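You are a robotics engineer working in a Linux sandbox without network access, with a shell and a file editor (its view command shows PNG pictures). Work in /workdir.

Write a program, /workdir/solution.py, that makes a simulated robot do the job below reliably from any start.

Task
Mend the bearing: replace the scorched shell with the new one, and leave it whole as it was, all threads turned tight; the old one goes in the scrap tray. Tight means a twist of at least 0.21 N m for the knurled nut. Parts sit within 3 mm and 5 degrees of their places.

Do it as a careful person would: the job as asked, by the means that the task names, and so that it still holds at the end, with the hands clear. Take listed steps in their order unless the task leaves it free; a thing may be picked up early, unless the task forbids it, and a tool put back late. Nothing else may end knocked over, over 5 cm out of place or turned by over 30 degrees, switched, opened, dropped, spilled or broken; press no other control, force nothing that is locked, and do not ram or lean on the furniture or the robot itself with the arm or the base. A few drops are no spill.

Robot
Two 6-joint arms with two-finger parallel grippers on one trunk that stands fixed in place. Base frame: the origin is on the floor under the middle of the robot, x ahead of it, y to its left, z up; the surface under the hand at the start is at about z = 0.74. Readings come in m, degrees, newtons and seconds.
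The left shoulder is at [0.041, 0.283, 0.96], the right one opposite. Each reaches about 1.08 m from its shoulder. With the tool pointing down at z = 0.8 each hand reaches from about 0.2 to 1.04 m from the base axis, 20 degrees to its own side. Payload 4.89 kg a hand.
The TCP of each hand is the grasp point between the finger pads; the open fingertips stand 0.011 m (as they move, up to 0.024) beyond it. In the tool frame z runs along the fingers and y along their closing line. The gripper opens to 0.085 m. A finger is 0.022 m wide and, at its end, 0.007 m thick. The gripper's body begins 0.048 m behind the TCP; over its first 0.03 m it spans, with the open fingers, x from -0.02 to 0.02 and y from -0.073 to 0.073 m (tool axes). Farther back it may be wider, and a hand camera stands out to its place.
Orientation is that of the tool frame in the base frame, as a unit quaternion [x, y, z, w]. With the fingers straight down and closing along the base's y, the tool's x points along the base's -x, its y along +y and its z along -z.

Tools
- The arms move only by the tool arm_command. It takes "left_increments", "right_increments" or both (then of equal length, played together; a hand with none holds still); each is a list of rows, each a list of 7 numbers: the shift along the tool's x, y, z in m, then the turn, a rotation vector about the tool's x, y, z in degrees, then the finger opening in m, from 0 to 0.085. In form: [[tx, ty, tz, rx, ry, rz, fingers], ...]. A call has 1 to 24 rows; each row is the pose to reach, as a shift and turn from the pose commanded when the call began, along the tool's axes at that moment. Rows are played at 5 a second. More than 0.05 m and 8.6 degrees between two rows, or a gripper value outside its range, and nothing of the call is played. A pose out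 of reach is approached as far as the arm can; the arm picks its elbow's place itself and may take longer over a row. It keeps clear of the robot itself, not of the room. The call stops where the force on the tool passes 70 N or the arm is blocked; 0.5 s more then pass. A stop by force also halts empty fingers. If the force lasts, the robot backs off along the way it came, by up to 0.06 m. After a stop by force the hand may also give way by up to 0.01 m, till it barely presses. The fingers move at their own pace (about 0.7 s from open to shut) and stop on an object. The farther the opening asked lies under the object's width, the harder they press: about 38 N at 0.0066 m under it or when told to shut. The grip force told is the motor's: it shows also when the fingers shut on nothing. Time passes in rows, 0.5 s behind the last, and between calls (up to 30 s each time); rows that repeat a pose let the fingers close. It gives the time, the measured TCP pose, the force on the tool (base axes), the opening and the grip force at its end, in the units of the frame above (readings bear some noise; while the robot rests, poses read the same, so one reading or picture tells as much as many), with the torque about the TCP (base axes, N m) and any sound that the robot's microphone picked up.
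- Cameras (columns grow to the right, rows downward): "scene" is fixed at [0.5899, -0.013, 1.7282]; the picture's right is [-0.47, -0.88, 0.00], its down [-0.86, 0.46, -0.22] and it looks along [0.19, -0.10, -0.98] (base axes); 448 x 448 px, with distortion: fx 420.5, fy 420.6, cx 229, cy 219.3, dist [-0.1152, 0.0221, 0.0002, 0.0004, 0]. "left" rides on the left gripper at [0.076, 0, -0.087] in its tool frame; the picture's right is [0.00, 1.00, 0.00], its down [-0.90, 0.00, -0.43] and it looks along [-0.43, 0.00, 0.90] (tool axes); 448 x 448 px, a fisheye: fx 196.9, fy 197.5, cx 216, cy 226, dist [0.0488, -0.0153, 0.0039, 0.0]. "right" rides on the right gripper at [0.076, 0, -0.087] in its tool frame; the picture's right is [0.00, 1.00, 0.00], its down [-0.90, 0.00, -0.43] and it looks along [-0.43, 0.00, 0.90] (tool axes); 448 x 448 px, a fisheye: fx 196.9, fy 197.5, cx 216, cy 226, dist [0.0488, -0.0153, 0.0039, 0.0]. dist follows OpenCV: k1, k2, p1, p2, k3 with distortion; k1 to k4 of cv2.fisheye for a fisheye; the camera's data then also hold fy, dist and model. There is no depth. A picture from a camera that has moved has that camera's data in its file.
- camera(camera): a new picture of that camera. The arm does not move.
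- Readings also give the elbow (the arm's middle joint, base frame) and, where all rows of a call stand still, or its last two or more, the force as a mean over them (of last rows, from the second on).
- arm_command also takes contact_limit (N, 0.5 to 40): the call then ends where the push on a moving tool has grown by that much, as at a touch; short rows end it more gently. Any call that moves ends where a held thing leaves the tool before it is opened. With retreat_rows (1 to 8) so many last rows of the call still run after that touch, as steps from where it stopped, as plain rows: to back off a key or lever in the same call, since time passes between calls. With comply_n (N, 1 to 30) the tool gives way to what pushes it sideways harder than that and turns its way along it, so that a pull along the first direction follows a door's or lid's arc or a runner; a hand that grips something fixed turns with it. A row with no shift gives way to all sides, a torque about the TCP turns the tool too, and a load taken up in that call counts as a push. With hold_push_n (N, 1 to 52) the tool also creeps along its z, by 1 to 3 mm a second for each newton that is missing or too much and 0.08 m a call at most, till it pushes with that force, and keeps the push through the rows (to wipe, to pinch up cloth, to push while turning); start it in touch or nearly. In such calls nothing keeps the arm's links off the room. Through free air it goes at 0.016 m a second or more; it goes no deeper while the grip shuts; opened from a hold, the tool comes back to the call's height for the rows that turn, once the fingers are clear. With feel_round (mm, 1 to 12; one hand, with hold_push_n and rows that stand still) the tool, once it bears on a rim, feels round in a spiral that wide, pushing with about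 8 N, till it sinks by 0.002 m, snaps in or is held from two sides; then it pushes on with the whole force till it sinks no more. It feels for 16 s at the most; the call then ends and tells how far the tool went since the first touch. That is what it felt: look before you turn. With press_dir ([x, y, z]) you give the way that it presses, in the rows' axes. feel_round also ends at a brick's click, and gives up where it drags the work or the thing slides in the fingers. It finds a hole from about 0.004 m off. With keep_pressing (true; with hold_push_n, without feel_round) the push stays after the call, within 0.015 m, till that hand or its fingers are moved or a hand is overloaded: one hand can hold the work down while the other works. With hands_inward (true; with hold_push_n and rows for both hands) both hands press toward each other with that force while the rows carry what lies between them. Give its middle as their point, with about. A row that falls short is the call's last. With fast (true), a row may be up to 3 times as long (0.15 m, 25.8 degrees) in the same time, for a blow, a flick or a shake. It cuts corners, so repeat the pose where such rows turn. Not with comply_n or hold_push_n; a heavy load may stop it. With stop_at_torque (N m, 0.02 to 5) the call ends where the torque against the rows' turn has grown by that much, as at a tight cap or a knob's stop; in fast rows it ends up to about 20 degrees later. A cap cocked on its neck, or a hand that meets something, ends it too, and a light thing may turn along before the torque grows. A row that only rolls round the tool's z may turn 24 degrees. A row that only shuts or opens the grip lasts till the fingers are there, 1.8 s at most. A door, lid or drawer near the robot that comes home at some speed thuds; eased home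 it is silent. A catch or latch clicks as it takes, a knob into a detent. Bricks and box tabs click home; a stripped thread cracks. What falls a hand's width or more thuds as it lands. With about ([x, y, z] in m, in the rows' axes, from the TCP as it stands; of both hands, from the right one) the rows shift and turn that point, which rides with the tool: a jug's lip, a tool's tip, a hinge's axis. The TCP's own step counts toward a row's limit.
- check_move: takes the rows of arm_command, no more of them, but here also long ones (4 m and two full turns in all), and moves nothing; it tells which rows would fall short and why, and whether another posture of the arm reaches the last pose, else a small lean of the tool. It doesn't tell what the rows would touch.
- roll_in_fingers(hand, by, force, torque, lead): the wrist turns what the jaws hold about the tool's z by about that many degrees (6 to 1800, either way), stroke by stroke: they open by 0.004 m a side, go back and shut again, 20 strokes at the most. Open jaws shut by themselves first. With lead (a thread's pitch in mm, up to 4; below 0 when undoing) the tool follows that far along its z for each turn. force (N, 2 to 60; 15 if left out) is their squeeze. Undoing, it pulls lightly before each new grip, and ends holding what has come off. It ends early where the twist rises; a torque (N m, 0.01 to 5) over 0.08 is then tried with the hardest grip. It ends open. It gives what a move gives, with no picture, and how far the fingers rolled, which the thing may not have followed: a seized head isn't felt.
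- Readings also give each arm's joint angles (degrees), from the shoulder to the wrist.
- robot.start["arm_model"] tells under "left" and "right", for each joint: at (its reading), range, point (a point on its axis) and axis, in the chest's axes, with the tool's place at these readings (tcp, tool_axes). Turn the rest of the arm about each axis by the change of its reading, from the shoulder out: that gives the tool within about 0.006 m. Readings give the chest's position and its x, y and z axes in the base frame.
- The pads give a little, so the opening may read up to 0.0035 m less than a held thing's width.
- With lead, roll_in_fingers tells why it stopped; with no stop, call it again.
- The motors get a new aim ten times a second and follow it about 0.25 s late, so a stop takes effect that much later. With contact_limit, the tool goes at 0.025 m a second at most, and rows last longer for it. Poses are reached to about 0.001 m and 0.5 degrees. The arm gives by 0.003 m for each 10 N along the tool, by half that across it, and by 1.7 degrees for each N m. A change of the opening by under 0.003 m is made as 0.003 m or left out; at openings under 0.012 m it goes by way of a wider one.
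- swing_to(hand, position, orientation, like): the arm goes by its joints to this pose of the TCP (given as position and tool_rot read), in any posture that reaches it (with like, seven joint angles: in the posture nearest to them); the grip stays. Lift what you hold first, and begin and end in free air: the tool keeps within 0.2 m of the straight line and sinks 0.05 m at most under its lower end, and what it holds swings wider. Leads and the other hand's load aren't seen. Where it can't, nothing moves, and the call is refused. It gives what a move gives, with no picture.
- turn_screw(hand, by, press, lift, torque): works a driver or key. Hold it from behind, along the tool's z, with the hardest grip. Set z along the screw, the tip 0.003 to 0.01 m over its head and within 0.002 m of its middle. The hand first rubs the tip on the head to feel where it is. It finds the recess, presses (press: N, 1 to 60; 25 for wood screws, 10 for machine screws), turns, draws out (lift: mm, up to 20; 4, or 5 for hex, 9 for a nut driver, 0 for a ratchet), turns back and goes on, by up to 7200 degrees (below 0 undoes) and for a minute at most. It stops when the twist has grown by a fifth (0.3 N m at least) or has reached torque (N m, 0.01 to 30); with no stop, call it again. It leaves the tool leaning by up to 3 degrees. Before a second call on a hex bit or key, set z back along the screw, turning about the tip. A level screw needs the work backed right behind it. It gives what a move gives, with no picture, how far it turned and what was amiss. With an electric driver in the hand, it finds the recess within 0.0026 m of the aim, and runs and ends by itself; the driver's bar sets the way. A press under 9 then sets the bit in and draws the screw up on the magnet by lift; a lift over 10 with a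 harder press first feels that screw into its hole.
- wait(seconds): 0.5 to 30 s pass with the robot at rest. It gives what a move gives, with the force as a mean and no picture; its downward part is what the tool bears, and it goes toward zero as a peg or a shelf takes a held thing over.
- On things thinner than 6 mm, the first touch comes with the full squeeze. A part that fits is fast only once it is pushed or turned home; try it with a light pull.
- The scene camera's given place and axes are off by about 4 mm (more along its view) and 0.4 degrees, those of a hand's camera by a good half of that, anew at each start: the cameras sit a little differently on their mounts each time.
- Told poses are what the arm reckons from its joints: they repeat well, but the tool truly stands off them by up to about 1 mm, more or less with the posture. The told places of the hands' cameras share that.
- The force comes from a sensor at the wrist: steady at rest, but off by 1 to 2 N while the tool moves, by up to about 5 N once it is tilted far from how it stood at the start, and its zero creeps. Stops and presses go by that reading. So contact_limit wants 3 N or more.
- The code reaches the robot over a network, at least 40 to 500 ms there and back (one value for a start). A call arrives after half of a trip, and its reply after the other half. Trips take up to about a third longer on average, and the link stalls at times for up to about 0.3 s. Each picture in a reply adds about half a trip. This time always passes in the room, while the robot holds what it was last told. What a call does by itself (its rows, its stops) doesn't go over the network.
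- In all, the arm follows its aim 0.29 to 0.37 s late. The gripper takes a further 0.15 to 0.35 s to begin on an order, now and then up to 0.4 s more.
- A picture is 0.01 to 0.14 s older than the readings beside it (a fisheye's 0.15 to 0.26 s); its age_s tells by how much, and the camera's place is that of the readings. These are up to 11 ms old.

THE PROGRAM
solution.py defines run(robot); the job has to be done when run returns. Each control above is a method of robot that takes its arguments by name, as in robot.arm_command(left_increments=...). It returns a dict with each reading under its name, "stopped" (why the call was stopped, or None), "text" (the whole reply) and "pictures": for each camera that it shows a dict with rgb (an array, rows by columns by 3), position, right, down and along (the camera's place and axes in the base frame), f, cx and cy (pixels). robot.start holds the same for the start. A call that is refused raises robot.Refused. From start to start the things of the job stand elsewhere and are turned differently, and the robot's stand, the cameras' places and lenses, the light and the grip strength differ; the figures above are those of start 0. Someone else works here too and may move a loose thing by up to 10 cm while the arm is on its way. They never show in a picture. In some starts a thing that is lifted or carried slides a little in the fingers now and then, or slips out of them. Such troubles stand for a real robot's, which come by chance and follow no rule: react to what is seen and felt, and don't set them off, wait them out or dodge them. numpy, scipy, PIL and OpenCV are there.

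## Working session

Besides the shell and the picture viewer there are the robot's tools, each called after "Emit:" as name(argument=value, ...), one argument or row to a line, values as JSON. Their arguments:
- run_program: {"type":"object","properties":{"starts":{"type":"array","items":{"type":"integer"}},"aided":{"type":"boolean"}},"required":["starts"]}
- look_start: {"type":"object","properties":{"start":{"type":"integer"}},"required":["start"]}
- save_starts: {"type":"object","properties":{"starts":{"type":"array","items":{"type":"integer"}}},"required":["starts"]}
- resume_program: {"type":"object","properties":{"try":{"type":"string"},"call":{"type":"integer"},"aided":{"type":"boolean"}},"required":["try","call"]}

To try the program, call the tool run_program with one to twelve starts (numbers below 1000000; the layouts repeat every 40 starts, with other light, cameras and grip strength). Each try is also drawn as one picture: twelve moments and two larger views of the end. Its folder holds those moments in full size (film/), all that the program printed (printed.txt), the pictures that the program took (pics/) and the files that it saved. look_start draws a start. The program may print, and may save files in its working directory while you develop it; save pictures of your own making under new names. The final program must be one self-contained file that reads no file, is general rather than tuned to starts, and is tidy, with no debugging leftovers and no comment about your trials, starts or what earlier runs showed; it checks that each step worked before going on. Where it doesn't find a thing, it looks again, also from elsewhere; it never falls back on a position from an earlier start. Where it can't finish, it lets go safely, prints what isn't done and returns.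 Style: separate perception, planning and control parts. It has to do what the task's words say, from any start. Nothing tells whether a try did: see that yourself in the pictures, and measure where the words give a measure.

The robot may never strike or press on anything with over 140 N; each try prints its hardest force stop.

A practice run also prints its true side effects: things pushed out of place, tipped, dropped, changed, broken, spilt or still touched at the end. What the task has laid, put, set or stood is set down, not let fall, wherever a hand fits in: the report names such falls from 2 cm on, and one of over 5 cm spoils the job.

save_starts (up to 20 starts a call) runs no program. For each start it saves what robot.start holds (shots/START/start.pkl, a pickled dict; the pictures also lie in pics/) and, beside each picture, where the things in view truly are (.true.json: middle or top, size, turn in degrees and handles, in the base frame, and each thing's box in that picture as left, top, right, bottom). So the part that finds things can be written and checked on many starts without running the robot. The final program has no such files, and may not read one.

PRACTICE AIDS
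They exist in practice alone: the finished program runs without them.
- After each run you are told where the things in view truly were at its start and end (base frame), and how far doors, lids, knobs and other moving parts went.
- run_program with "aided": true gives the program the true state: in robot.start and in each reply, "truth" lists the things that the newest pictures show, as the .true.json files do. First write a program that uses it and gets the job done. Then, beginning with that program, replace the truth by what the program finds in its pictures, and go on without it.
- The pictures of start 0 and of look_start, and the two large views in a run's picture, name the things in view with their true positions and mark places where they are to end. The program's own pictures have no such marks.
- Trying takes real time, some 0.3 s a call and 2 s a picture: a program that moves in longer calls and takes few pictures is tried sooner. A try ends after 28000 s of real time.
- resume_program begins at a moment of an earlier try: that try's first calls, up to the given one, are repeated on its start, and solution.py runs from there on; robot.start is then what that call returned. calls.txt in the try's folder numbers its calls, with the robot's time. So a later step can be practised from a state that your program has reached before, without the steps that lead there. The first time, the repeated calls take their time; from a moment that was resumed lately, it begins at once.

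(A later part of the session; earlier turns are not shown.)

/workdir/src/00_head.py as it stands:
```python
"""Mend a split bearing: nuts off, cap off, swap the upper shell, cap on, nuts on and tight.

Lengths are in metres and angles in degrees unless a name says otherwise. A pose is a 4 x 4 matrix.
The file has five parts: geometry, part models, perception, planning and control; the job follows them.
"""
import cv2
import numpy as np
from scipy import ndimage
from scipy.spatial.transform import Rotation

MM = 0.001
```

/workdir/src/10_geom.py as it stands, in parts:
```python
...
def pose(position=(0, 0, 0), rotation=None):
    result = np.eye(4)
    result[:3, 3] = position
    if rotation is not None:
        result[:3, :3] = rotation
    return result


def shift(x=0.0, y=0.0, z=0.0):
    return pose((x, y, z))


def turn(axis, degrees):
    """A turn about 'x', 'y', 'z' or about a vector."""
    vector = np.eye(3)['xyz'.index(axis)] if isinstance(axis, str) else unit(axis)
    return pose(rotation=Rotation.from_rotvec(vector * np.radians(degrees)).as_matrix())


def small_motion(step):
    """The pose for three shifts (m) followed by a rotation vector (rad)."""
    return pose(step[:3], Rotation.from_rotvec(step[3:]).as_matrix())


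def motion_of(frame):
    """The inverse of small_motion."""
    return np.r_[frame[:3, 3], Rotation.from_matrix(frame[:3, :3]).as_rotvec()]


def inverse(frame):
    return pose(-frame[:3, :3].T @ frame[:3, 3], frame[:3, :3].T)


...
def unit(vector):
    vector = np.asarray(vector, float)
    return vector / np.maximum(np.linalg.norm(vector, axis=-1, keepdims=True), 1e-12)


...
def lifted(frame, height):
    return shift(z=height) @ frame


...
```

```bash
cd /workdir; cat > dev/arm0.py <<'E'
import pickle
DOWN = pose(rotation=np.diag([-1.0, 1.0, -1.0]))
def down(position, yaw=0.0): return pose(position) @ turn('z', yaw) @ DOWN
class A:
    def __init__(s, robot, name, opening):
        s.r, s.h, s.w = robot, name, opening
        s.st = dict(robot.start); s.log=[]
        s.take(robot.wait(seconds=0.5), 'start'); s.aim = s.tool.copy()
    def take(s, r, tag):
        s.st.update(r); h = s.h
        s.tool = pose(s.st[h+'_position'], Rotation.from_quat(s.st[h+'_tool_rot']).as_matrix())
        extra={k:v for k,v in r.items() if not (k.startswith('left_') or k.startswith('right_') or k.startswith('chest') or k.startswith('stopped') or k in('text','truth','pictures','time') or 'joints allow' in k)}
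        print('%-8s'%tag, r.get('time'), np.round(s.tool[:3,3]*1000,1), 'j6', s.st[h+'_joint angles'][6], 'F', r.get(h+'_wrist_force'), 'M', r.get(h+'_moment'), 'w', r.get(h+'_width'), r.get(h+'_grip_force'), (r['stopped'] or '')[:110], extra or '')
        return r
    def play(s, rows, end, tag, **kw):
        start = s.aim
        r = s.take(s.r.arm_command(**{s.h+'_increments': rows}, **kw), tag)
        if r['stopped'] or 'hold_push_n' in kw or 'comply_n' in kw:
            d = end[:3,3]-start[:3,3]
            if 'contact_limit' in kw and np.linalg.norm(d)>1e-4 and 'comply_n' not in kw:
                u = unit(d); s.aim = pose(start[:3,3]+u*(u@(s.tool[:3,3]-start[:3,3])), start[:3,:3])
            else: s.aim = s.tool.copy()
        else:
            s.aim = end
        return r
    def go(s, T, w=None, step=0.045, tag='go', **kw):
        if w is not None: s.w = w
        m = motion_of(inverse(s.aim) @ T); m[3:] = np.degrees(m[3:])
        n = min(int(max(np.linalg.norm(m[:3])/step, np.linalg.norm(m[3:])/8))+1, 24)
        r = s.play([list(m*(i+1)/n)+[s.w] for i in range(n)], T, tag, **kw)
        if not kw and np.linalg.norm(m[:3])>0.01: s.aim = s.aim @ small_motion(0.3*motion_of(inverse(s.aim)@s.tool))
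        return r
    def up(s, dz, **kw): return s.go(lifted(s.aim, dz), **kw)
    def grip(s, w):
        s.w = w
        return s.play([[0]*6+[w]], s.aim, 'grip')
    def wait(s): 
        r=s.take(s.r.wait(seconds=0.5), 'wait'); return r
    def spin(s, deg, w, dz=0.0, step=23.9, **kw):
        n = int(np.ceil(abs(deg)/step)); rows = []
        if w != s.w: rows = [[0]*6+[w]]
        s.w = w
        rows += [[0,0,dz*(i+1)/n,0,0,deg*(i+1)/n,w] for i in range(n)]
        return s.play(rows, s.aim @ shift(z=dz) @ turn('z', deg), 'spin', **kw)
    def j6(s): return s.st[s.h+'_joint angles'][6]
    def pic(s, tag='', name=None):
        r = s.r.camera(camera=s.h)
        s.log.append(dict(tag=tag, pic=r['pictures'][s.h], truth=r.get('truth'), st={k:v for k,v in s.st.items() if k not in('pictures','truth')}))
        pickle.dump(s.log, open('log.pkl','wb'))
        for x in r['truth']:
            if name and x['name']==name: print('      T', x['name'], x['centre'], x['yaw'], x['tilt'], x['foot_top_z'])
        return r
E
cat > dev/e5.py <<'E'
def run(robot):
    a = A(robot, 'right', 0.085)
    B = np.array([0.81135, -0.01058, 0.786])
    # shell
    a.go(down([0.70, 0.07, 0.87]), w=0.058); a.go(down([0.70, 0.07, 0.7815])); a.grip(0.035); a.up(0.11); a.pic('held shell', 'scorched shell')
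    zs = 0.786 + 0.0415
    for dx, dy, yaw in ((0,0,0), (1,0,0), (2,0,0), (-2,0,0), (3.5,0,0), (0,2,0), (0,4,0), (0,0,3), (0,0,6)):
        print('== shell', dx, dy, yaw)
        p = B + [dx*MM, dy*MM, 0]
        a.go(down([p[0], p[1], zs + (0.05 if dx == dy == yaw == 0 else 0.025)], 90 + yaw))
        if dx == dy == yaw == 0: a.pic('shell over', 'scorched shell')
        a.go(down([p[0], p[1], zs - 0.004], 90 + yaw), step=0.003, contact_limit=8, tag='seat'); a.wait()
        a.up(0.025)
    a.go(down([B[0], B[1], zs + 0.025], 90)); a.go(down([B[0], B[1], zs - 0.004], 90), step=0.003, contact_limit=6, tag='seat')
    a.grip(0.058); a.up(0.06); a.pic('shell in', 'scorched shell')
    # cap
    a.go(down([0.7005, -0.2199, 0.89]), w=0.03); a.go(down([0.7005, -0.2199, 0.7958])); a.grip(0.0); a.up(0.11); a.pic('held cap', 'bearing cap')
    zc = 0.786 + 0.0556
    for dx, dy, yaw in ((0,0,0), (1,0,0), (2,0,0), (-2,0,0), (0,1.5,0), (0,3,0), (0,0,2), (0,0,4)):
        print('== cap', dx, dy, yaw)
        p = B + [dx*MM, dy*MM, 0]
        a.go(down([p[0], p[1], zc + (0.055 if dx == dy == yaw == 0 else 0.046)], 90 + yaw))
        if dx == dy == yaw == 0: a.pic('cap over', 'bearing cap')
        a.go(down([p[0], p[1], zc - 0.004], 90 + yaw), step=0.004, contact_limit=12, tag='seat'); a.wait(); a.pic('cap seat', 'bearing cap')
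        a.go(down([p[0], p[1], zc + 0.046], 90 + yaw))
    a.go(down([B[0], B[1], zc + 0.046], 90)); a.go(down([B[0], B[1], zc - 0.004], 90), step=0.004, contact_limit=9, tag='seat')
    a.grip(0.03); a.up(0.04); a.pic('cap in', 'bearing cap')
    # nut
    a.go(down([0.7002, -0.0797, 0.88]), w=0.042); a.go(down([0.7002, -0.0797, 0.7675])); a.grip(0.024); a.up(0.11); a.pic('held nut', 'knurled nut')
    zn = 0.8237 + 0.0275
    for dx, dy in ((0,0), (1,0), (2,0), (3,0), (0,2), (0,-3)):
        print('== nut', dx, dy)
        p = B + [dx*MM, dy*MM - 0.042, 0]
        a.go(down([p[0], p[1], zn + (0.02 if dx == dy == 0 else 0.01)]))
        if dx == dy == 0: a.pic('nut over', 'knurled nut')
        a.go(down([p[0], p[1], zn - 0.004]), step=0.0015, contact_limit=5, tag='seat'); a.wait()
        a.up(0.012)
    p = B + [0, -0.042, 0]
    a.go(down([p[0], p[1], zn + 0.01])); a.spin(-165 - a.j6(), a.w)
    a.up(-0.014, step=0.0015, contact_limit=5, tag='seat'); a.pic('nut on', 'knurled nut')
    for k in range(9):
        r = a.spin(165 - a.j6(), 0.024, dz=0.00125*330/360, stop_at_torque=0.1); a.pic('stroke', 'knurled nut')
        if r['stopped']: break
        a.spin(-165 - a.j6(), 0.036)
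    a.wait()
E
cat src/00_head.py src/10_geom.py dev/arm0.py dev/e5.py > solution.py; python -c "import solution"
```

```text
(no output)
```

Emit:
resume_program(
  try="007_start0",
  call=149,
  aided=true,
)

```text
start 0: the program ran to its end; ended at 553 s after 161 calls; force stops 0; side effects: none; picture: runs/008_start0/film.png
truly, at the start (base frame, m): new shell middle [0.797, -0.262, 0.764], turned 131.0 degrees; bearing cap middle [0.81, -0.01, 0.808], turned -90.0 degrees; knurled nut middle [0.81, 0.032, 0.824], turned -90.0 degrees; knurled nut middle [0.81, -0.052, 0.824], turned -90.0 degrees; scorched shell middle [0.81, -0.01, 0.8], turned -90.0 degrees; scrap tray top [0.78, 0.175, 0.744], turned -90.0 degrees; parts board middle [0.839, -0.217, 0.747], turned -117.0 degrees; scrap tray middle [0.78, 0.175, 0.756], turned -90.0 degrees
truly, at the end (base frame, m): new shell middle [0.797, -0.262, 0.764], turned 131.0 degrees; bearing cap middle [0.81, -0.01, 0.808], turned -91.0 degrees; knurled nut middle [0.7, -0.139, 0.748], turned -135.0 degrees; knurled nut middle [0.81, -0.052, 0.824], turned -145.0 degrees; scorched shell middle [0.81, -0.01, 0.8], turned -90.0 degrees; scrap tray top [0.78, 0.175, 0.744], turned -90.0 degrees; parts board middle [0.839, -0.217, 0.747], turned -117.0 degrees; scrap tray middle [0.78, 0.175, 0.756], turned -90.0 degrees; leaflet middle [1.116, -0.006, 0.873], turned -73.0 degrees
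  481.7 [811.3 -52.2 861.9] j6 -165.2 F [-0.1, 0.0, 0.4] M [0.01, 0.01, -0.01] w 0.0356 0.1  
spin     487.5 [811.3 -51.8 861.9] j6 165.2 F [-0.9, -0.6, 3.2] M [0.06, 0.03, 0.01] w 0.0238 0.0  
      T knurled nut [0.7, -0.139, 0.748] -135.0 0 [0.74, 0.757]
      T knurled nut [0.81, -0.052, 0.83] -38.0 0 [0.821, 0.838]
spin     491.8 [811.5 -52.2 860. ] j6 -165.3 F [-0.3, 0.1, 0.7] M [-0.02, -0.02, 0.02] w 0.0356 0.0  
spin     496.3 [810.8 -52.4 860.9] j6 165.4 F [-1.0, -1.1, 4.0] M [0.02, 0.06, 0.03] w 0.0238 0.0  
      T knurled nut [0.7, -0.139, 0.748] -135.0 0 [0.74, 0.757]
      T knurled nut [0.81, -0.052, 0.829] 43.0 0 [0.82, 0.837]
spin     500.9 [811.1 -52.4 860. ] j6 -165.4 F [-0.4, -0.1, 0.4] M [0.03, -0.05, 0.01] w 0.037 0.0  
spin     504.9 [810.7 -52.5 860. ] j6 165.4 F [-2.8, -0.4, 5.9] M [0.06, 0.02, 0.03] w 0.0241 1.1  
      T knurled nut [0.7, -0.139, 0.748] -135.0 0 [0.74, 0.757]
      T knurled nut [0.81, -0.052, 0.828] 120.0 0 [0.819, 0.836]
spin     509.9 [811.4 -52.3 858.3] j6 -165.4 F [-0.5, -0.5, 0.3] M [0.07, -0.04, 0.0] w 0.037 0.0  
spin     515.3 [811.2 -52.4 858.8] j6 165.5 F [-1.9, -1.6, 5.0] M [0.0, 0.03, 0.04] w 0.0238 0.0  
      T knurled nut [0.7, -0.139, 0.748] -135.0 0 [0.74, 0.757]
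      T knurled nut [0.81, -0.052, 0.827] -173.0 0 [0.818, 0.835]
spin     520.2 [811.3 -52.3 857.9] j6 -165.6 F [0.0, 0.1, 0.3] M [-0.01, 0.02, 0.01] w 0.0363 0.1  
spin     525.6 [810.9 -52.9 857.9] j6 165.4 F [-1.8, -1.2, 5.5] M [0.0, 0.06, 0.04] w 0.0238 0.3  
      T knurled nut [0.7, -0.139, 0.748] -135.0 0 [0.74, 0.757]
      T knurled nut [0.81, -0.052, 0.826] -96.0 0 [0.817, 0.834]
spin     530.6 [811.4 -52.  856.2] j6 -165.4 F [-0.6, 0.3, 0.5] M [-0.05, -0.05, 0.03] w 0.0363 0.0  
spin     534.8 [811.  -52.2 856.8] j6 165.4 F [-2.7, -0.9, 5.5] M [0.07, 0.02, 0.04] w 0.0238 0.1  
      T knurled nut [0.7, -0.139, 0.748] -135.0 0 [0.74, 0.757]
      T knurled nut [0.81, -0.052, 0.825] -39.0 0 [0.816, 0.833]
spin     539.8 [811.3 -52.2 855.3] j6 -165.2 F [-0.2, -0.4, 0.7] M [0.06, 0.0, 0.0] w 0.0363 0.1  
spin     546.4 [810.8 -52.1 856.5] j6 165.2 F [-3.4, -2.0, 8.5] M [0.05, 0.15, 0.07] w 0.0238 0.6  
      T knurled nut [0.7, -0.139, 0.748] -135.0 0 [0.74, 0.757]
      T knurled nut [0.81, -0.052, 0.824] -145.0 0 [0.816, 0.833]
spin     552.1 [811.2 -52.1 854.1] j6 -165.3 F [-0.2, 0.2, 0.7] M [-0.01, -0.01, 0.02] w 0.0356 0.0  
wait     553.3 [811.4 -52.3 853.9] j6 -165.2 F [0.0, -0.1, 0.7] M [0.03, 0.01, 0.02] w 0.0356 0.0
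```

```bash
cd /workdir; cut -c1-175 runs/008_start0/printed.txt | sed 's/stopped in row/STOP/; s/(right hand): the force.*//' | grep -v "^go\|0.7, -0.139" | head -150
```

```text
start    283.8 [780.1 -10.5 899.6] j6 20.1 F [0.0, 0.0, -0.1] M [0.01, 0.03, 0.0] w 0.0851 0.1  
grip     288.1 [700.4  70.1 781. ] j6 28.3 F [-0.1, 0.6, 0.6] M [-0.04, -0.02, 0.01] w 0.0449 34.2  
      T scorched shell [0.701, 0.07, 0.864] 180.0 0 [0.85, 0.879]
== shell 0 0 0
      T scorched shell [0.811, -0.009, 0.851] -90.0 0 [0.836, 0.865]
seat     298.1 [810.6 -10.1 827. ] j6 -70.2 F [-1.6, -0.1, 0.8] M [-0.02, -0.08, 0.02] w 0.0449 34.1 STOP 19 
wait     299.3 [810.6 -10.1 827. ] j6 -70.2 F [-0.8, -0.2, 0.5] M [0.02, -0.08, 0.01] w 0.0449 33.9  
== shell 1 0 0
seat     304.2 [810.8 -10.3 828.4] j6 -70.2 F [-3.6, 0.1, -1.6] M [-0.01, 0.09, 0.01] w 0.0449 34.3 STOP 10 
wait     305.5 [810.8 -10.3 828.4] j6 -70.2 F [-3.1, 0.1, -2.0] M [0.0, 0.1, 0.01] w 0.0449 34.4  
== shell 2 0 0
seat     310.0 [813.7 -10.6 836. ] j6 -70.2 F [-0.7, -0.1, 1.2] M [-0.05, -0.1, 0.01] w 0.0449 34.4 STOP 9 
wait     311.2 [813.7 -10.6 836. ] j6 -70.2 F [-0.1, -0.4, 0.7] M [-0.02, -0.09, 0.0] w 0.0449 34.2  
== shell -2 0 0
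seat     316.7 [809.6 -10.8 827. ] j6 -70.7 F [-0.3, 0.3, 1.0] M [-0.04, -0.01, 0.04] w 0.0449 33.8 STOP 10 
wait     317.9 [809.6 -10.8 827. ] j6 -70.7 F [-0.2, -0.1, 0.9] M [0.0, -0.04, 0.04] w 0.0449 34.4  
== shell 3.5 0 0
seat     322.5 [814.8 -10.8 836.1] j6 -70.8 F [-0.5, 0.0, 0.8] M [0.01, -0.07, 0.02] w 0.0449 34.5 STOP 9 
wait     323.7 [814.8 -10.8 836.1] j6 -70.8 F [-0.2, -0.3, 0.5] M [0.03, -0.07, 0.02] w 0.0449 33.8  
== shell 0 2 0
seat     328.4 [810.9  -8.6 832.6] j6 -70.1 F [-0.2, 0.0, -1.4] M [-0.01, 0.02, 0.01] w 0.0446 34.3 STOP 10 
wait     329.6 [811.   -8.1 832.6] j6 -69.9 F [-1.8, -1.3, -0.4] M [-0.07, 0.06, -0.03] w 0.0446 34.9  
== shell 0 4 0
seat     334.3 [810.9  -6.9 832.8] j6 -69.9 F [-0.8, 0.0, -1.2] M [-0.01, 0.01, 0.02] w 0.0446 33.7 STOP 10 
wait     335.5 [810.9  -6.7 833. ] j6 -69.9 F [-1.4, -2.4, -1.6] M [-0.02, 0.12, 0.03] w 0.0446 34.1  
== shell 0 0 3
seat     340.1 [811.  -10.4 833.9] j6 -73.2 F [-1.1, 0.4, -1.1] M [0.02, 0.02, -0.03] w 0.0446 34.4 STOP 10 
wait     341.4 [811.2 -10.5 834.1] j6 -73.2 F [-0.5, -0.1, -0.1] M [0.02, 0.02, -0.02] w 0.0446 34.2  
== shell 0 0 6
seat     345.9 [812.1 -10.6 836.1] j6 -76.0 F [-0.5, -0.3, 1.1] M [0.01, -0.02, -0.14] w 0.0446 34.4 STOP 9 
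wait     347.1 [812.1 -10.6 836.1] j6 -76.1 F [0.3, -0.3, 0.8] M [0.03, -0.02, -0.11] w 0.0446 34.6  
seat     352.2 [810.7 -10.  827.8] j6 -70.5 F [-0.3, -0.1, 1.0] M [0.13, 0.02, 0.01] w 0.0446 34.4 STOP 10 
grip     353.6 [810.7  -9.9 827.8] j6 -70.4 F [-0.2, -0.6, 0.8] M [0.07, 0.01, 0.01] w 0.0584 0.1  
      T scorched shell [0.811, -0.01, 0.8] -90.0 0 [0.786, 0.815]
grip     361.2 [ 700.4 -220.1  794.8] j6 5.7 F [-0.8, -0.7, 1.2] M [0.02, 0.04, -0.01] w 0.0129 37.9  
      T bearing cap [0.702, -0.22, 0.873] 180.0 0 [0.85, 0.895]
== cap 0 0 0
      T bearing cap [0.811, -0.009, 0.864] -90.0 0 [0.841, 0.887]
seat     370.3 [810.9 -10.9 840.7] j6 -70.4 F [-1.3, -0.4, 1.9] M [-0.1, 0.12, -0.02] w 0.0129 37.7  
wait     371.5 [810.8 -10.9 840.7] j6 -70.4 F [-0.7, 0.1, 3.1] M [0.05, 0.06, 0.03] w 0.0129 38.4  
      T bearing cap [0.811, -0.009, 0.808] -90.0 0 [0.786, 0.831]
== cap 1 0 0
seat     375.8 [813.  -11.1 880.8] j6 -70.5 F [0.5, 0.2, -1.9] M [0.0, 0.05, 0.0] w 0.0129 37.3 STOP 5 
wait     376.9 [813.  -11.1 880.8] j6 -70.5 F [0.3, 0.0, -1.9] M [0.02, 0.07, 0.02] w 0.0129 38.0  
      T bearing cap [0.813, -0.009, 0.849] -90.0 0 [0.826, 0.871]
== cap 2 0 0
seat     381.1 [814.3 -10.3 880.8] j6 -70.5 F [0.1, 0.7, -2.4] M [-0.01, -0.02, 0.03] w 0.0129 37.6 STOP 5 
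wait     382.2 [814.3 -10.3 880.8] j6 -70.5 F [0.1, -0.2, -2.7] M [0.04, -0.01, 0.03] w 0.0129 37.6  
      T bearing cap [0.814, -0.009, 0.848] -90.0 0 [0.826, 0.871]
== cap -2 0 0
seat     388.0 [809.7 -10.6 840.8] j6 -70.4 F [-0.9, -1.1, 3.2] M [-0.06, -0.08, 0.02] w 0.0129 38.2  
wait     389.1 [809.7 -10.6 840.8] j6 -70.4 F [-0.9, -1.2, 3.3] M [-0.03, -0.03, 0.05] w 0.0129 37.9  
      T bearing cap [0.81, -0.009, 0.808] -90.0 0 [0.786, 0.831]
== cap 0 1.5 0
seat     393.4 [812.   -9.2 881. ] j6 -70.4 F [-0.5, -0.5, -1.3] M [0.0, -0.01, 0.01] w 0.0129 37.6 STOP 5 
wait     394.6 [812.   -9.2 881. ] j6 -70.4 F [-0.3, -0.5, -2.2] M [0.04, -0.05, 0.02] w 0.0129 38.0  
      T bearing cap [0.812, -0.007, 0.848] -90.0 0 [0.826, 0.871]
== cap 0 3 0
seat     398.7 [812.2  -7.6 881. ] j6 -70.3 F [-0.2, 0.0, -1.2] M [-0.05, 0.02, -0.01] w 0.0129 37.4 STOP 5 
wait     400.0 [812.2  -7.6 881. ] j6 -70.3 F [0.0, -0.2, -2.3] M [0.02, 0.02, 0.02] w 0.0129 37.7  
      T bearing cap [0.812, -0.006, 0.849] -90.0 0 [0.826, 0.871]
== cap 0 0 2
seat     404.2 [811.7  -9.6 878.4] j6 -72.4 F [-0.7, 0.5, -3.2] M [-0.08, 0.0, 0.0] w 0.0129 37.6 STOP 6 
wait     405.4 [811.8 -10.4 878.5] j6 -72.5 F [-0.8, 1.2, -3.1] M [0.02, -0.01, 0.02] w 0.0129 37.5  
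      T bearing cap [0.812, -0.009, 0.846] -89.0 3 [0.821, 0.872]
== cap 0 0 4
seat     409.6 [811.9  -9.8 878.1] j6 -74.4 F [-0.3, 1.5, -1.7] M [-0.08, -0.03, 0.02] w 0.0129 37.5 STOP 6 
wait     410.8 [811.7 -10.  878.3] j6 -74.4 F [1.1, 3.1, -3.4] M [0.02, -0.11, -0.02] w 0.0129 37.7  
      T bearing cap [0.812, -0.009, 0.846] -87.0 4 [0.82, 0.872]
seat     414.9 [812.8 -10.5 880.8] j6 -70.6 F [-0.4, -0.6, -1.2] M [0.14, 0.04, 0.01] w 0.0129 38.4 STOP 5 
grip     416.3 [811.5 -10.  880.9] j6 -70.5 F [-0.2, -0.1, 0.7] M [0.01, -0.01, 0.01] w 0.03 0.0  
      T bearing cap [0.81, -0.01, 0.808] -91.0 0 [0.786, 0.831]
grip     423.8 [700.6 -79.4 767.9] j6 17.4 F [-0.6, -0.2, 0.8] M [0.05, -0.06, 0.01] w 0.0281 18.2  
      T knurled nut [0.7, -0.079, 0.858] -123.0 1 [0.85, 0.867]
== nut 0 0
      T knurled nut [0.811, -0.053, 0.851] -123.0 1 [0.843, 0.86]
seat     431.2 [811.8 -52.2 851.5] j6 16.8 F [-0.4, 0.4, 1.1] M [0.05, -0.05, 0.04] w 0.0271 16.3 STOP 16 
wait     432.4 [811.7 -52.2 851.5] j6 16.7 F [1.6, 2.7, 0.4] M [0.07, -0.09, 0.05] w 0.0271 16.1  
== nut 1 0
seat     436.2 [810.6 -51.9 858.7] j6 16.8 F [-3.4, 1.3, -0.7] M [0.0, 0.09, 0.01] w 0.0267 15.6 STOP 5 
wait     437.4 [810.6 -51.9 858.7] j6 16.8 F [-5.9, 2.1, -0.6] M [-0.02, 0.09, 0.01] w 0.0267 15.4  
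== nut 2 0
seat     441.2 [813.6 -52.3 864.3] j6 16.8 F [-0.7, -0.3, 2.1] M [0.02, -0.08, 0.03] w 0.0224 0.0 STOP 4 
wait     442.4 [813.5 -52.3 864.3] j6 16.8 F [-0.3, -0.3, 1.4] M [0.01, -0.06, 0.02] w 0.0224 0.0  
== nut 3 0
seat     446.1 [813.7 -52.4 864.1] j6 16.8 F [-0.4, -0.7, 2.4] M [0.06, 0.02, 0.01] w 0.0224 0.0 STOP 4 
wait     447.3 [813.7 -52.3 864.2] j6 16.8 F [-0.5, -0.7, 1.5] M [0.06, -0.02, 0.0] w 0.0224 0.2  
== nut 0 2
seat     450.7 [811.  -51.3 864.3] j6 16.9 F [-0.8, -0.5, 2.5] M [0.04, -0.07, 0.04] w 0.0224 0.1 STOP 4 
wait     451.9 [811.  -51.3 864.4] j6 16.9 F [-0.9, -0.5, 1.7] M [0.04, -0.06, 0.04] w 0.0224 0.2  
== nut 0 -3
seat     455.4 [811.4 -54.1 864.2] j6 16.6 F [0.1, 0.3, 1.7] M [0.02, 0.0, 0.01] w 0.0224 0.2 STOP 4 
wait     456.7 [810.8 -55.3 864.4] j6 16.6 F [-0.6, 0.1, 1.0] M [0.01, -0.04, 0.01] w 0.0224 0.0  
spin     461.2 [812.2 -52.  863.9] j6 -165.0 F [-0.5, 0.9, 6.6] M [0.02, -0.03, 0.0] w 0.0228 0.5  
seat     462.7 [812.  -52.2 864.1] j6 -165.1 F [-0.2, 0.4, 1.9] M [0.0, -0.11, -0.01] w 0.0224 0.3 STOP 4 
      T knurled nut [0.81, -0.052, 0.832] -129.0 0 [0.823, 0.841]
spin     467.0 [811.4 -52.1 863.6] j6 165.5 F [-1.6, -0.6, 3.0] M [0.01, 0.02, 0.03] w 0.0224 0.2  
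      T knurled nut [0.81, -0.052, 0.831] 4.0 0 [0.823, 0.84]
spin     471.6 [811.6 -52.3 862.3] j6 -165.4 F [-0.6, 0.1, 0.1] M [-0.01, -0.05, 0.01] w 0.0363 0.1  
spin     477.0 [811.1 -51.7 862.3] j6 165.3 F [-0.5, 0.0, 2.7] M [0.11, -0.06, 0.0] w 0.0244 0.2  
      T knurled nut [0.81, -0.052, 0.831] 174.0 0 [0.822, 0.839]
spin     481.7 [811.3 -52.2 861.9] j6 -165.2 F [-0.1, 0.0, 0.4] M [0.01, 0.01, -0.01] w 0.0356 0.1  
spin     487.5 [811.3 -51.8 861.9] j6 165.2 F [-0.9, -0.6, 3.2] M [0.06, 0.03, 0.01] w 0.0238 0.0  
      T knurled nut [0.81, -0.052, 0.83] -38.0 0 [0.821, 0.838]
spin     491.8 [811.5 -52.2 860. ] j6 -165.3 F [-0.3, 0.1, 0.7] M [-0.02, -0.02, 0.02] w 0.0356 0.0  
spin     496.3 [810.8 -52.4 860.9] j6 165.4 F [-1.0, -1.1, 4.0] M [0.02, 0.06, 0.03] w 0.0238 0.0  
      T knurled nut [0.81, -0.052, 0.829] 43.0 0 [0.82, 0.837]
spin     500.9 [811.1 -52.4 860. ] j6 -165.4 F [-0.4, -0.1, 0.4] M [0.03, -0.05, 0.01] w 0.037 0.0  
spin     504.9 [810.7 -52.5 860. ] j6 165.4 F [-2.8, -0.4, 5.9] M [0.06, 0.02, 0.03] w 0.0241 1.1  
      T knurled nut [0.81, -0.052, 0.828] 120.0 0 [0.819, 0.836]
spin     509.9 [811.4 -52.3 858.3] j6 -165.4 F [-0.5, -0.5, 0.3] M [0.07, -0.04, 0.0] w 0.037 0.0  
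spin     515.3 [811.2 -52.4 858.8] j6 165.5 F [-1.9, -1.6, 5.0] M [0.0, 0.03, 0.04] w 0.0238 0.0  
      T knurled nut [0.81, -0.052, 0.827] -173.0 0 [0.818, 0.835]
spin     520.2 [811.3 -52.3 857.9] j6 -165.6 F [0.0, 0.1, 0.3] M [-0.01, 0.02, 0.01] w 0.0363 0.1  
spin     525.6 [810.9 -52.9 857.9] j6 165.4 F [-1.8, -1.2, 5.5] M [0.0, 0.06, 0.04] w 0.0238 0.3  
      T knurled nut [0.81, -0.052, 0.826] -96.0 0 [0.817, 0.834]
spin     530.6 [811.4 -52.  856.2] j6 -165.4 F [-0.6, 0.3, 0.5] M [-0.05, -0.05, 0.03] w 0.0363 0.0  
spin     534.8 [811.  -52.2 856.8] j6 165.4 F [-2.7, -0.9, 5.5] M [0.07, 0.02, 0.04] w 0.0238 0.1  
      T knurled nut [0.81, -0.052, 0.825] -39.0 0 [0.816, 0.833]
spin     539.8 [811.3 -52.2 855.3] j6 -165.2 F [-0.2, -0.4, 0.7] M [0.06, 0.0, 0.0] w 0.0363 0.1  
spin     546.4 [810.8 -52.1 856.5] j6 165.2 F [-3.4, -2.0, 8.5] M [0.05, 0.15, 0.07] w 0.0238 0.6  
      T knurled nut [0.81, -0.052, 0.824] -145.0 0 [0.816, 0.833]
spin     552.1 [811.2 -52.1 854.1] j6 -165.3 F [-0.2, 0.2, 0.7] M [-0.01, -0.01, 0.02] w 0.0356 0.0  
wait     553.3 [811.4 -52.3 853.9] j6 -165.2 F [0.0, -0.1, 0.7] M [0.03, 0.01, 0.02] w 0.0356 0.0  
```

```bash
cd /workdir; tail -2 runs/008_start0/calls.txt; cat > dev/e6.py <<'E'
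def run(robot):
    a = A(robot, 'right', 0.036)
    B = np.array([0.81135, -0.01058, 0.786]); p = B + [0, -0.042, 0]
    T = a.aim.copy(); T[:3,3] = [p[0]-0.0004, p[1]+0.0003, 0.8435]
    a.go(T); a.spin(160, 0.036); a.grip(0.0); a.pic('', 'knurled nut')
    for k in range(3): a.spin(-5, 0.0, step=2.5)
    a.pic('', 'knurled nut')
    a.spin(-145, 0.024, dz=-0.0005); a.pic('', 'knurled nut')
    r = a.spin(300, 0.024, dz=0.001, stop_at_torque=0.1); print(r['text']); a.wait(); a.pic('', 'knurled nut')
    a.spin(-165 - a.j6(), 0.036); a.grip(0.0)
    for t in (0.15, 0.25, 0.3, 0.4):
        r = a.spin(46, 0.0, step=2, stop_at_torque=t); a.wait(); a.pic('', 'knurled nut')
        print(r['text'][-300:])
        a.grip(0.036); a.grip(0.0)
    for k in range(8): r = a.spin(2, 0.0, step=1)
    a.pic('', 'knurled nut')
    r = a.spin(40, 0.0, step=4); a.wait(); a.pic('', 'knurled nut'); print(r['text'][-300:])
    a.grip(0.036); a.grip(0.0)
    for k in range(10): r = a.spin(-2, 0.0, step=1)
    a.pic('', 'knurled nut')
E
cat src/00_head.py src/10_geom.py dev/arm0.py dev/e6.py > solution.py; python -c "import solution"
```

```text
309 552.1 s arm_command
310 553.3 s wait
```

Emit:
resume_program(
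  try="008_start0",
  call=310,
  aided=true,
)

```text
start 0: the program ran to its end; ended at 631 s after 61 calls; force stops 0; side effects: bar nut is still touched; picture: runs/009_start0/film.png
truly, at the start (base frame, m): new shell middle [0.797, -0.262, 0.764], turned 131.0 degrees; bearing cap middle [0.81, -0.01, 0.808], turned -90.0 degrees; knurled nut middle [0.81, 0.032, 0.824], turned -90.0 degrees; knurled nut middle [0.81, -0.052, 0.824], turned -90.0 degrees; scorched shell middle [0.81, -0.01, 0.8], turned -90.0 degrees; scrap tray top [0.78, 0.175, 0.744], turned -90.0 degrees; parts board middle [0.839, -0.217, 0.747], turned -117.0 degrees; scrap tray middle [0.78, 0.175, 0.756], turned -90.0 degrees
truly, at the end (base frame, m): new shell middle [0.797, -0.262, 0.764], turned 131.0 degrees; bearing cap middle [0.81, -0.01, 0.808], turned -91.0 degrees; knurled nut middle [0.7, -0.139, 0.748], turned -135.0 degrees; knurled nut middle [0.81, -0.052, 0.824], turned -159.0 degrees; scorched shell middle [0.81, -0.01, 0.8], turned -90.0 degrees; scrap tray top [0.78, 0.175, 0.744], turned -90.0 degrees; parts board middle [0.839, -0.217, 0.747], turned -117.0 degrees; scrap tray middle [0.78, 0.175, 0.756], turned -90.0 degrees; leaflet middle [1.116, -0.006, 0.873], turned -73.0 degrees
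  843.7] j6 -135.5 F [-0.4, -0.2, 0.8] M [-0.03, 0.11, 0.49] w 0.0271 38.0  
spin     607.7 [810.  -52.  843.7] j6 -133.5 F [0.0, -0.3, 0.9] M [0.0, 0.04, 0.46] w 0.0277 37.8  
spin     608.9 [809.7 -51.9 843.9] j6 -131.4 F [0.5, 0.3, 0.4] M [0.06, -0.05, 0.39] w 0.0277 38.2  
spin     610.1 [809.7 -51.8 843.8] j6 -129.5 F [1.3, 0.3, 0.4] M [-0.02, 0.09, 0.4] w 0.0277 37.8  
      T knurled nut [0.7, -0.139, 0.748] -135.0 0 [0.74, 0.757]
      T knurled nut [0.81, -0.052, 0.824] -160.0 0 [0.816, 0.833]
spin     613.2 [809.9 -51.7 843.6] j6 -89.2 F [-1.3, -0.1, 1.0] M [0.06, -0.05, 0.21] w 0.0281 37.6  
wait     614.4 [809.9 -51.7 843.6] j6 -89.0 F [0.8, 0.5, 0.2] M [-0.08, 0.23, 0.06] w 0.0281 37.8  
      T knurled nut [0.7, -0.139, 0.748] -135.0 0 [0.74, 0.757]
      T knurled nut [0.81, -0.052, 0.824] -161.0 0 [0.816, 0.833]
 0.0281
right_grip_force: 37.6
right_joint angles: [16.9, 55.5, 0.0, 51.5, 106.9, 89.8, -89.2]
right_elbow: [0.3931, -0.3121, 1.201]
right joints allow a turn about the tool's z of: [260.0, -80.0]
chest position: [-0.0002, 0.0001, 0.96]
chest axes: [[1.0, 0.0, 0.0], [0.0, 1.0, 0.0], [0.0, 0.0, 1.0]]
grip     616.1 [809.9 -51.7 843.6] j6 -88.9 F [-0.3, 0.0, 0.1] M [0.01, -0.02, 0.01] w 0.036 0.1  
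grip     617.7 [809.9 -51.7 843.6] j6 -88.9 F [1.2, 0.7, 0.3] M [-0.09, 0.19, -0.01] w 0.0281 37.5  
spin     619.0 [809.9 -51.7 843.5] j6 -90.1 F [0.2, -0.3, 0.8] M [-0.01, -0.05, -0.28] w 0.0281 38.2  
spin     620.2 [809.9 -51.8 843.5] j6 -92.2 F [-0.8, -0.2, 1.0] M [-0.06, 0.16, -0.24] w 0.0281 37.6  
spin     621.4 [809.9 -51.8 843.5] j6 -94.3 F [-0.7, -0.2, 1.0] M [0.11, -0.14, -0.19] w 0.0281 38.2  
spin     622.6 [809.9 -51.8 843.4] j6 -96.3 F [-0.2, 0.0, 0.8] M [-0.04, 0.19, -0.15] w 0.0281 37.9  
spin     623.8 [809.9 -51.8 843.4] j6 -98.3 F [-0.3, 0.0, 0.6] M [-0.12, 0.19, -0.11] w 0.0277 38.5  
spin     625.2 [809.9 -51.9 843.4] j6 -100.3 F [-1.5, -0.5, 0.3] M [0.04, -0.1, -0.11] w 0.0277 37.8  
spin     626.4 [809.9 -51.8 843.5] j6 -102.4 F [-0.2, -0.2, 0.4] M [0.05, -0.12, -0.12] w 0.0277 37.9  
spin     627.8 [809.9 -51.8 843.4] j6 -104.4 F [-0.7, 0.1, 0.4] M [-0.02, -0.13, 0.0] w 0.0271 37.6  
spin     629.0 [809.9 -51.9 843.4] j6 -106.2 F [-0.4, 0.0, 1.5] M [-0.11, 0.18, -0.09] w 0.0271 37.8  
spin     630.2 [809.9 -51.9 843.4] j6 -108.2 F [-0.1, -0.4, 0.8] M [-0.02, 0.08, -0.23] w 0.0271 37.9  
      T knurled nut [0.7, -0.139, 0.748] -135.0 0 [0.74, 0.757]
      T knurled nut [0.81, -0.052, 0.824] -159.0 0 [0.816, 0.833]
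```

```bash
cd /workdir; cut -c1-200 runs/009_start0/printed.txt | grep -v "0.7, -0.139\|^left_\|^right_\|^chest\|^time" | head -90
```

```text
start    554.5 [811.6 -52.4 854. ] j6 -165.2 F [-0.1, 0.0, 0.9] M [0.02, 0.0, 0.02] w 0.0356 0.1  
go       555.5 [810.1 -52.6 843.4] j6 -165.2 F [-0.3, -0.1, 0.8] M [0.02, -0.02, 0.02] w 0.0356 0.2  
spin     557.7 [810.6 -52.2 843.8] j6 -4.8 F [-0.1, -0.1, 0.6] M [0.03, 0.0, 0.01] w 0.0356 0.0  
grip     559.3 [810.4 -52.  843.8] j6 -4.9 F [-1.0, 0.6, 1.4] M [0.24, 0.12, -0.07] w 0.0271 37.9  
      T knurled nut [0.81, -0.052, 0.824] -145.0 0 [0.816, 0.833]
spin     560.8 [810.3 -52.  843.7] j6 -9.9 F [-0.4, 0.1, 1.0] M [-0.02, -0.1, -0.1] w 0.0271 38.4  
spin     562.1 [810.3 -51.9 843.8] j6 -14.8 F [-0.3, 0.2, 0.5] M [0.03, -0.02, -0.08] w 0.0271 38.3  
spin     563.2 [810.3 -51.9 843.8] j6 -20.0 F [-0.2, 0.0, 0.4] M [0.02, -0.01, -0.02] w 0.0271 37.2  
      T knurled nut [0.81, -0.052, 0.824] -130.0 0 [0.816, 0.833]
spin     566.0 [809.8 -51.8 844.3] j6 -165.1 F [-3.3, 1.1, 1.0] M [-0.04, -0.05, -0.02] w 0.0271 12.7  
      T knurled nut [0.81, -0.052, 0.825] 16.0 0 [0.817, 0.834]
spin     569.0 [810.2 -51.8 843.9] j6 -7.4 F [-1.8, -0.1, 0.9] M [-0.05, 0.02, -0.11] w 0.0271 17.0 stopped in row 9 (right hand): the torque grew by the amount asked; the commanded pose is now the me
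right joints allow a turn about the tool's z of: [180.0, -160.0]
stopped in row 9 (right hand): the torque grew by the amount asked; the commanded pose is now the measured one
wait     570.2 [810.2 -51.8 843.9] j6 -8.3 F [-2.2, -0.7, 0.7] M [0.14, 0.01, -0.03] w 0.0271 16.6  
      T knurled nut [0.81, -0.052, 0.824] -141.0 0 [0.816, 0.833]
spin     573.4 [810.2 -51.8 843.9] j6 -165.1 F [-0.4, -0.2, 0.5] M [0.02, -0.04, 0.01] w 0.0363 0.1  
grip     574.8 [810.5 -52.1 843.6] j6 -165.1 F [-0.3, 0.0, 0.3] M [-0.01, -0.04, 0.03] w 0.0277 37.6  
spin     575.9 [810.4 -52.1 843.6] j6 -164.6 F [0.0, 0.0, 0.6] M [0.04, 0.02, -0.12] w 0.0277 37.8 stopped in row 2 (right hand): the torque grew by the amount asked; the commanded pose is now the mea
wait     577.1 [810.4 -52.1 843.6] j6 -164.8 F [0.0, -0.2, 0.8] M [0.04, 0.06, -0.05] w 0.0277 37.9  
      T knurled nut [0.81, -0.052, 0.824] -139.0 0 [0.816, 0.833]
0.3938, -0.3111, 1.2]
right joints allow a turn about the tool's z of: [340.0, -10.0]
stopped in row 2 (right hand): the torque grew by the amount asked; the commanded pose is now the measured one
grip     578.8 [810.4 -52.1 843.6] j6 -164.8 F [0.2, -0.3, 0.6] M [0.04, 0.06, 0.01] w 0.0363 0.1  
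grip     580.2 [810.4 -52.1 843.7] j6 -164.8 F [0.2, 0.0, 0.8] M [-0.02, 0.06, 0.0] w 0.0277 38.4  
spin     583.7 [810.3 -52.1 843.6] j6 -152.4 F [-0.1, 0.5, 0.6] M [0.0, -0.06, -0.2] w 0.0271 37.8 stopped in row 7 (right hand): the torque grew by the amount asked; the commanded pose is now the mea
wait     584.9 [810.3 -52.1 843.6] j6 -152.8 F [1.2, 0.7, 0.7] M [-0.24, 0.02, -0.02] w 0.0271 38.3  
      T knurled nut [0.81, -0.052, 0.824] -146.0 0 [0.816, 0.833]
0.3938, -0.3111, 1.2]
right joints allow a turn about the tool's z of: [320.0, -20.0]
stopped in row 7 (right hand): the torque grew by the amount asked; the commanded pose is now the measured one
grip     586.5 [810.3 -52.1 843.6] j6 -152.8 F [-0.2, -0.1, 0.5] M [0.02, -0.01, 0.01] w 0.0363 0.0  
grip     587.9 [810.3 -52.1 843.7] j6 -152.8 F [-0.1, -0.2, 0.7] M [0.28, 0.01, -0.08] w 0.0271 37.8  
spin     589.8 [810.2 -52.1 843.7] j6 -147.2 F [-0.6, -0.3, 1.2] M [-0.02, 0.03, -0.28] w 0.0267 38.4 stopped in row 4 (right hand): the torque grew by the amount asked; the commanded pose is now the 
wait     591.0 [810.2 -52.1 843.7] j6 -147.6 F [0.8, 0.5, 0.5] M [-0.27, 0.06, -0.06] w 0.0267 37.8  
      T knurled nut [0.81, -0.052, 0.824] -150.0 0 [0.816, 0.833]
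937, -0.3118, 1.1999]
right joints allow a turn about the tool's z of: [320.0, -20.0]
stopped in row 4 (right hand): the torque grew by the amount asked; the commanded pose is now the measured one
grip     592.8 [810.2 -52.1 843.6] j6 -147.6 F [-0.1, 0.1, 0.8] M [0.0, 0.01, -0.01] w 0.0363 0.1  
grip     594.4 [810.2 -52.1 843.7] j6 -147.6 F [-0.6, -0.9, 1.4] M [-0.01, 0.12, -0.03] w 0.0267 38.0  
spin     595.8 [810.2 -52.1 843.7] j6 -144.2 F [-0.1, -0.2, 0.6] M [0.06, -0.01, -0.26] w 0.0271 37.9 stopped in row 3 (right hand): the torque grew by the amount asked; the commanded pose is now the 
wait     597.0 [810.2 -52.1 843.7] j6 -144.6 F [0.3, -0.2, 0.6] M [0.0, 0.11, -0.1] w 0.0271 38.1  
      T knurled nut [0.81, -0.052, 0.824] -153.0 0 [0.816, 0.833]
937, -0.3118, 1.1999]
right joints allow a turn about the tool's z of: [320.0, -30.0]
stopped in row 3 (right hand): the torque grew by the amount asked; the commanded pose is now the measured one
grip     598.8 [810.2 -52.1 843.7] j6 -144.6 F [-0.1, -0.3, 0.5] M [0.04, 0.0, 0.01] w 0.0363 0.1  
grip     600.4 [810.2 -52.1 843.8] j6 -144.7 F [-0.1, 0.7, 0.6] M [0.12, -0.15, 0.02] w 0.0271 37.6  
spin     601.6 [810.2 -52.1 843.7] j6 -143.2 F [0.1, -0.3, 0.5] M [-0.01, -0.08, 0.35] w 0.0271 38.0  
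spin     602.8 [810.2 -52.1 843.7] j6 -141.4 F [-0.5, -0.3, 1.2] M [-0.01, 0.06, 0.41] w 0.0271 37.4  
spin     604.1 [810.1 -52.1 843.7] j6 -139.6 F [0.3, -0.2, 0.4] M [0.03, -0.01, 0.49] w 0.0271 38.0  
spin     605.3 [810.1 -52.  843.7] j6 -137.5 F [0.1, -0.2, 1.0] M [-0.04, 0.14, 0.46] w 0.0271 38.0  
spin     606.5 [810.  -52.  843.7] j6 -135.5 F [-0.4, -0.2, 0.8] M [-0.03, 0.11, 0.49] w 0.0271 38.0  
spin     607.7 [810.  -52.  843.7] j6 -133.5 F [0.0, -0.3, 0.9] M [0.0, 0.04, 0.46] w 0.0277 37.8  
spin     608.9 [809.7 -51.9 843.9] j6 -131.4 F [0.5, 0.3, 0.4] M [0.06, -0.05, 0.39] w 0.0277 38.2  
spin     610.1 [809.7 -51.8 843.8] j6 -129.5 F [1.3, 0.3, 0.4] M [-0.02, 0.09, 0.4] w 0.0277 37.8  
      T knurled nut [0.81, -0.052, 0.824] -160.0 0 [0.816, 0.833]
spin     613.2 [809.9 -51.7 843.6] j6 -89.2 F [-1.3, -0.1, 1.0] M [0.06, -0.05, 0.21] w 0.0281 37.6  
wait     614.4 [809.9 -51.7 843.6] j6 -89.0 F [0.8, 0.5, 0.2] M [-0.08, 0.23, 0.06] w 0.0281 37.8  
      T knurled nut [0.81, -0.052, 0.824] -161.0 0 [0.816, 0.833]
 0.0281
right joints allow a turn about the tool's z of: [260.0, -80.0]
grip     616.1 [809.9 -51.7 843.6] j6 -88.9 F [-0.3, 0.0, 0.1] M [0.01, -0.02, 0.01] w 0.036 0.1  
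grip     617.7 [809.9 -51.7 843.6] j6 -88.9 F [1.2, 0.7, 0.3] M [-0.09, 0.19, -0.01] w 0.0281 37.5  
spin     619.0 [809.9 -51.7 843.5] j6 -90.1 F [0.2, -0.3, 0.8] M [-0.01, -0.05, -0.28] w 0.0281 38.2  
spin     620.2 [809.9 -51.8 843.5] j6 -92.2 F [-0.8, -0.2, 1.0] M [-0.06, 0.16, -0.24] w 0.0281 37.6  
spin     621.4 [809.9 -51.8 843.5] j6 -94.3 F [-0.7, -0.2, 1.0] M [0.11, -0.14, -0.19] w 0.0281 38.2  
spin     622.6 [809.9 -51.8 843.4] j6 -96.3 F [-0.2, 0.0, 0.8] M [-0.04, 0.19, -0.15] w 0.0281 37.9  
spin     623.8 [809.9 -51.8 843.4] j6 -98.3 F [-0.3, 0.0, 0.6] M [-0.12, 0.19, -0.11] w 0.0277 38.5  
spin     625.2 [809.9 -51.9 843.4] j6 -100.3 F [-1.5, -0.5, 0.3] M [0.04, -0.1, -0.11] w 0.0277 37.8  
spin     626.4 [809.9 -51.8 843.5] j6 -102.4 F [-0.2, -0.2, 0.4] M [0.05, -0.12, -0.12] w 0.0277 37.9  
spin     627.8 [809.9 -51.8 843.4] j6 -104.4 F [-0.7, 0.1, 0.4] M [-0.02, -0.13, 0.0] w 0.0271 37.6  
spin     629.0 [809.9 -51.9 843.4] j6 -106.2 F [-0.4, 0.0, 1.5] M [-0.11, 0.18, -0.09] w 0.0271 37.8  
spin     630.2 [809.9 -51.9 843.4] j6 -108.2 F [-0.1, -0.4, 0.8] M [-0.02, 0.08, -0.23] w 0.0271 37.9  
      T knurled nut [0.81, -0.052, 0.824] -159.0 0 [0.816, 0.833]
```

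```bash
cd /workdir; python - <<'E'
import pickle,cv2,numpy as np
L=pickle.load(open('runs/008_start0/log.pkl','rb'))+pickle.load(open('runs/007_start0/log.pkl','rb'))
print([ (i,l['tag']) for i,l in enumerate(L)])
pick=[0,1,3,4,14,15]+[i for i,l in enumerate(L) if l['tag'] in('old table','cap table')]
ims=[L[i]['pic']['rgb'][:,:,::-1] for i in pick]
cv2.imwrite('view/a.png',np.vstack([np.hstack(ims[:4]),np.hstack(ims[4:8])]))
P=[]
for s in range(40):
    st=pickle.load(open(f'shots/{s}/start.pkl','rb')); P.append(st['left_position']+st['right_position'])
print(np.min(P,0),np.max(P,0))
a=cv2.imread('shots/26/pics/000_scene.png')[0:270,250:448]; b=cv2.imread('shots/0/pics/000_scene.png')[80:280,250:448]; c=cv2.imread('shots/5/pics/000_scene.png')[90:290,0:198]
cv2.imwrite('view/b.png',np.hstack([cv2.resize(x,(int(x.shape[1]*700/x.shape[0]),700),interpolation=cv2.INTER_CUBIC) for x in (a,b,c)]))
E
```

```text
[(0, 'held shell'), (1, 'shell over'), (2, 'shell in'), (3, 'held cap'), (4, 'cap over'), (5, 'cap seat'), (6, 'cap seat'), (7, 'cap seat'), (8, 'cap seat'), (9, 'cap seat'), (10, 'cap seat'), (11, 'cap seat'), (12, 'cap seat'), (13, 'cap in'), (14, 'held nut'), (15, 'nut over'), (16, 'nut on'), (17, 'stroke'), (18, 'stroke'), (19, 'stroke'), (20, 'stroke'), (21, 'stroke'), (22, 'stroke'), (23, 'stroke'), (24, 'stroke'), (25, 'stroke'), (26, 'at cap'), (27, 'cap gripped'), (28, 'cap up'), (29, 'cap over'), (30, 'cap table'), (31, 'old'), (32, 'at old'), (33, 'old gripped'), (34, 'old up'), (35, 'old over'), (36, 'old table'), (37, 'bare'), (38, 'bare'), (39, 'bare side')]
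[ 0.5108  0.1587  1.013   0.5066 -0.356   1.0154] [ 0.686   0.4014  1.1225  0.6814 -0.0933  1.117 ]
```

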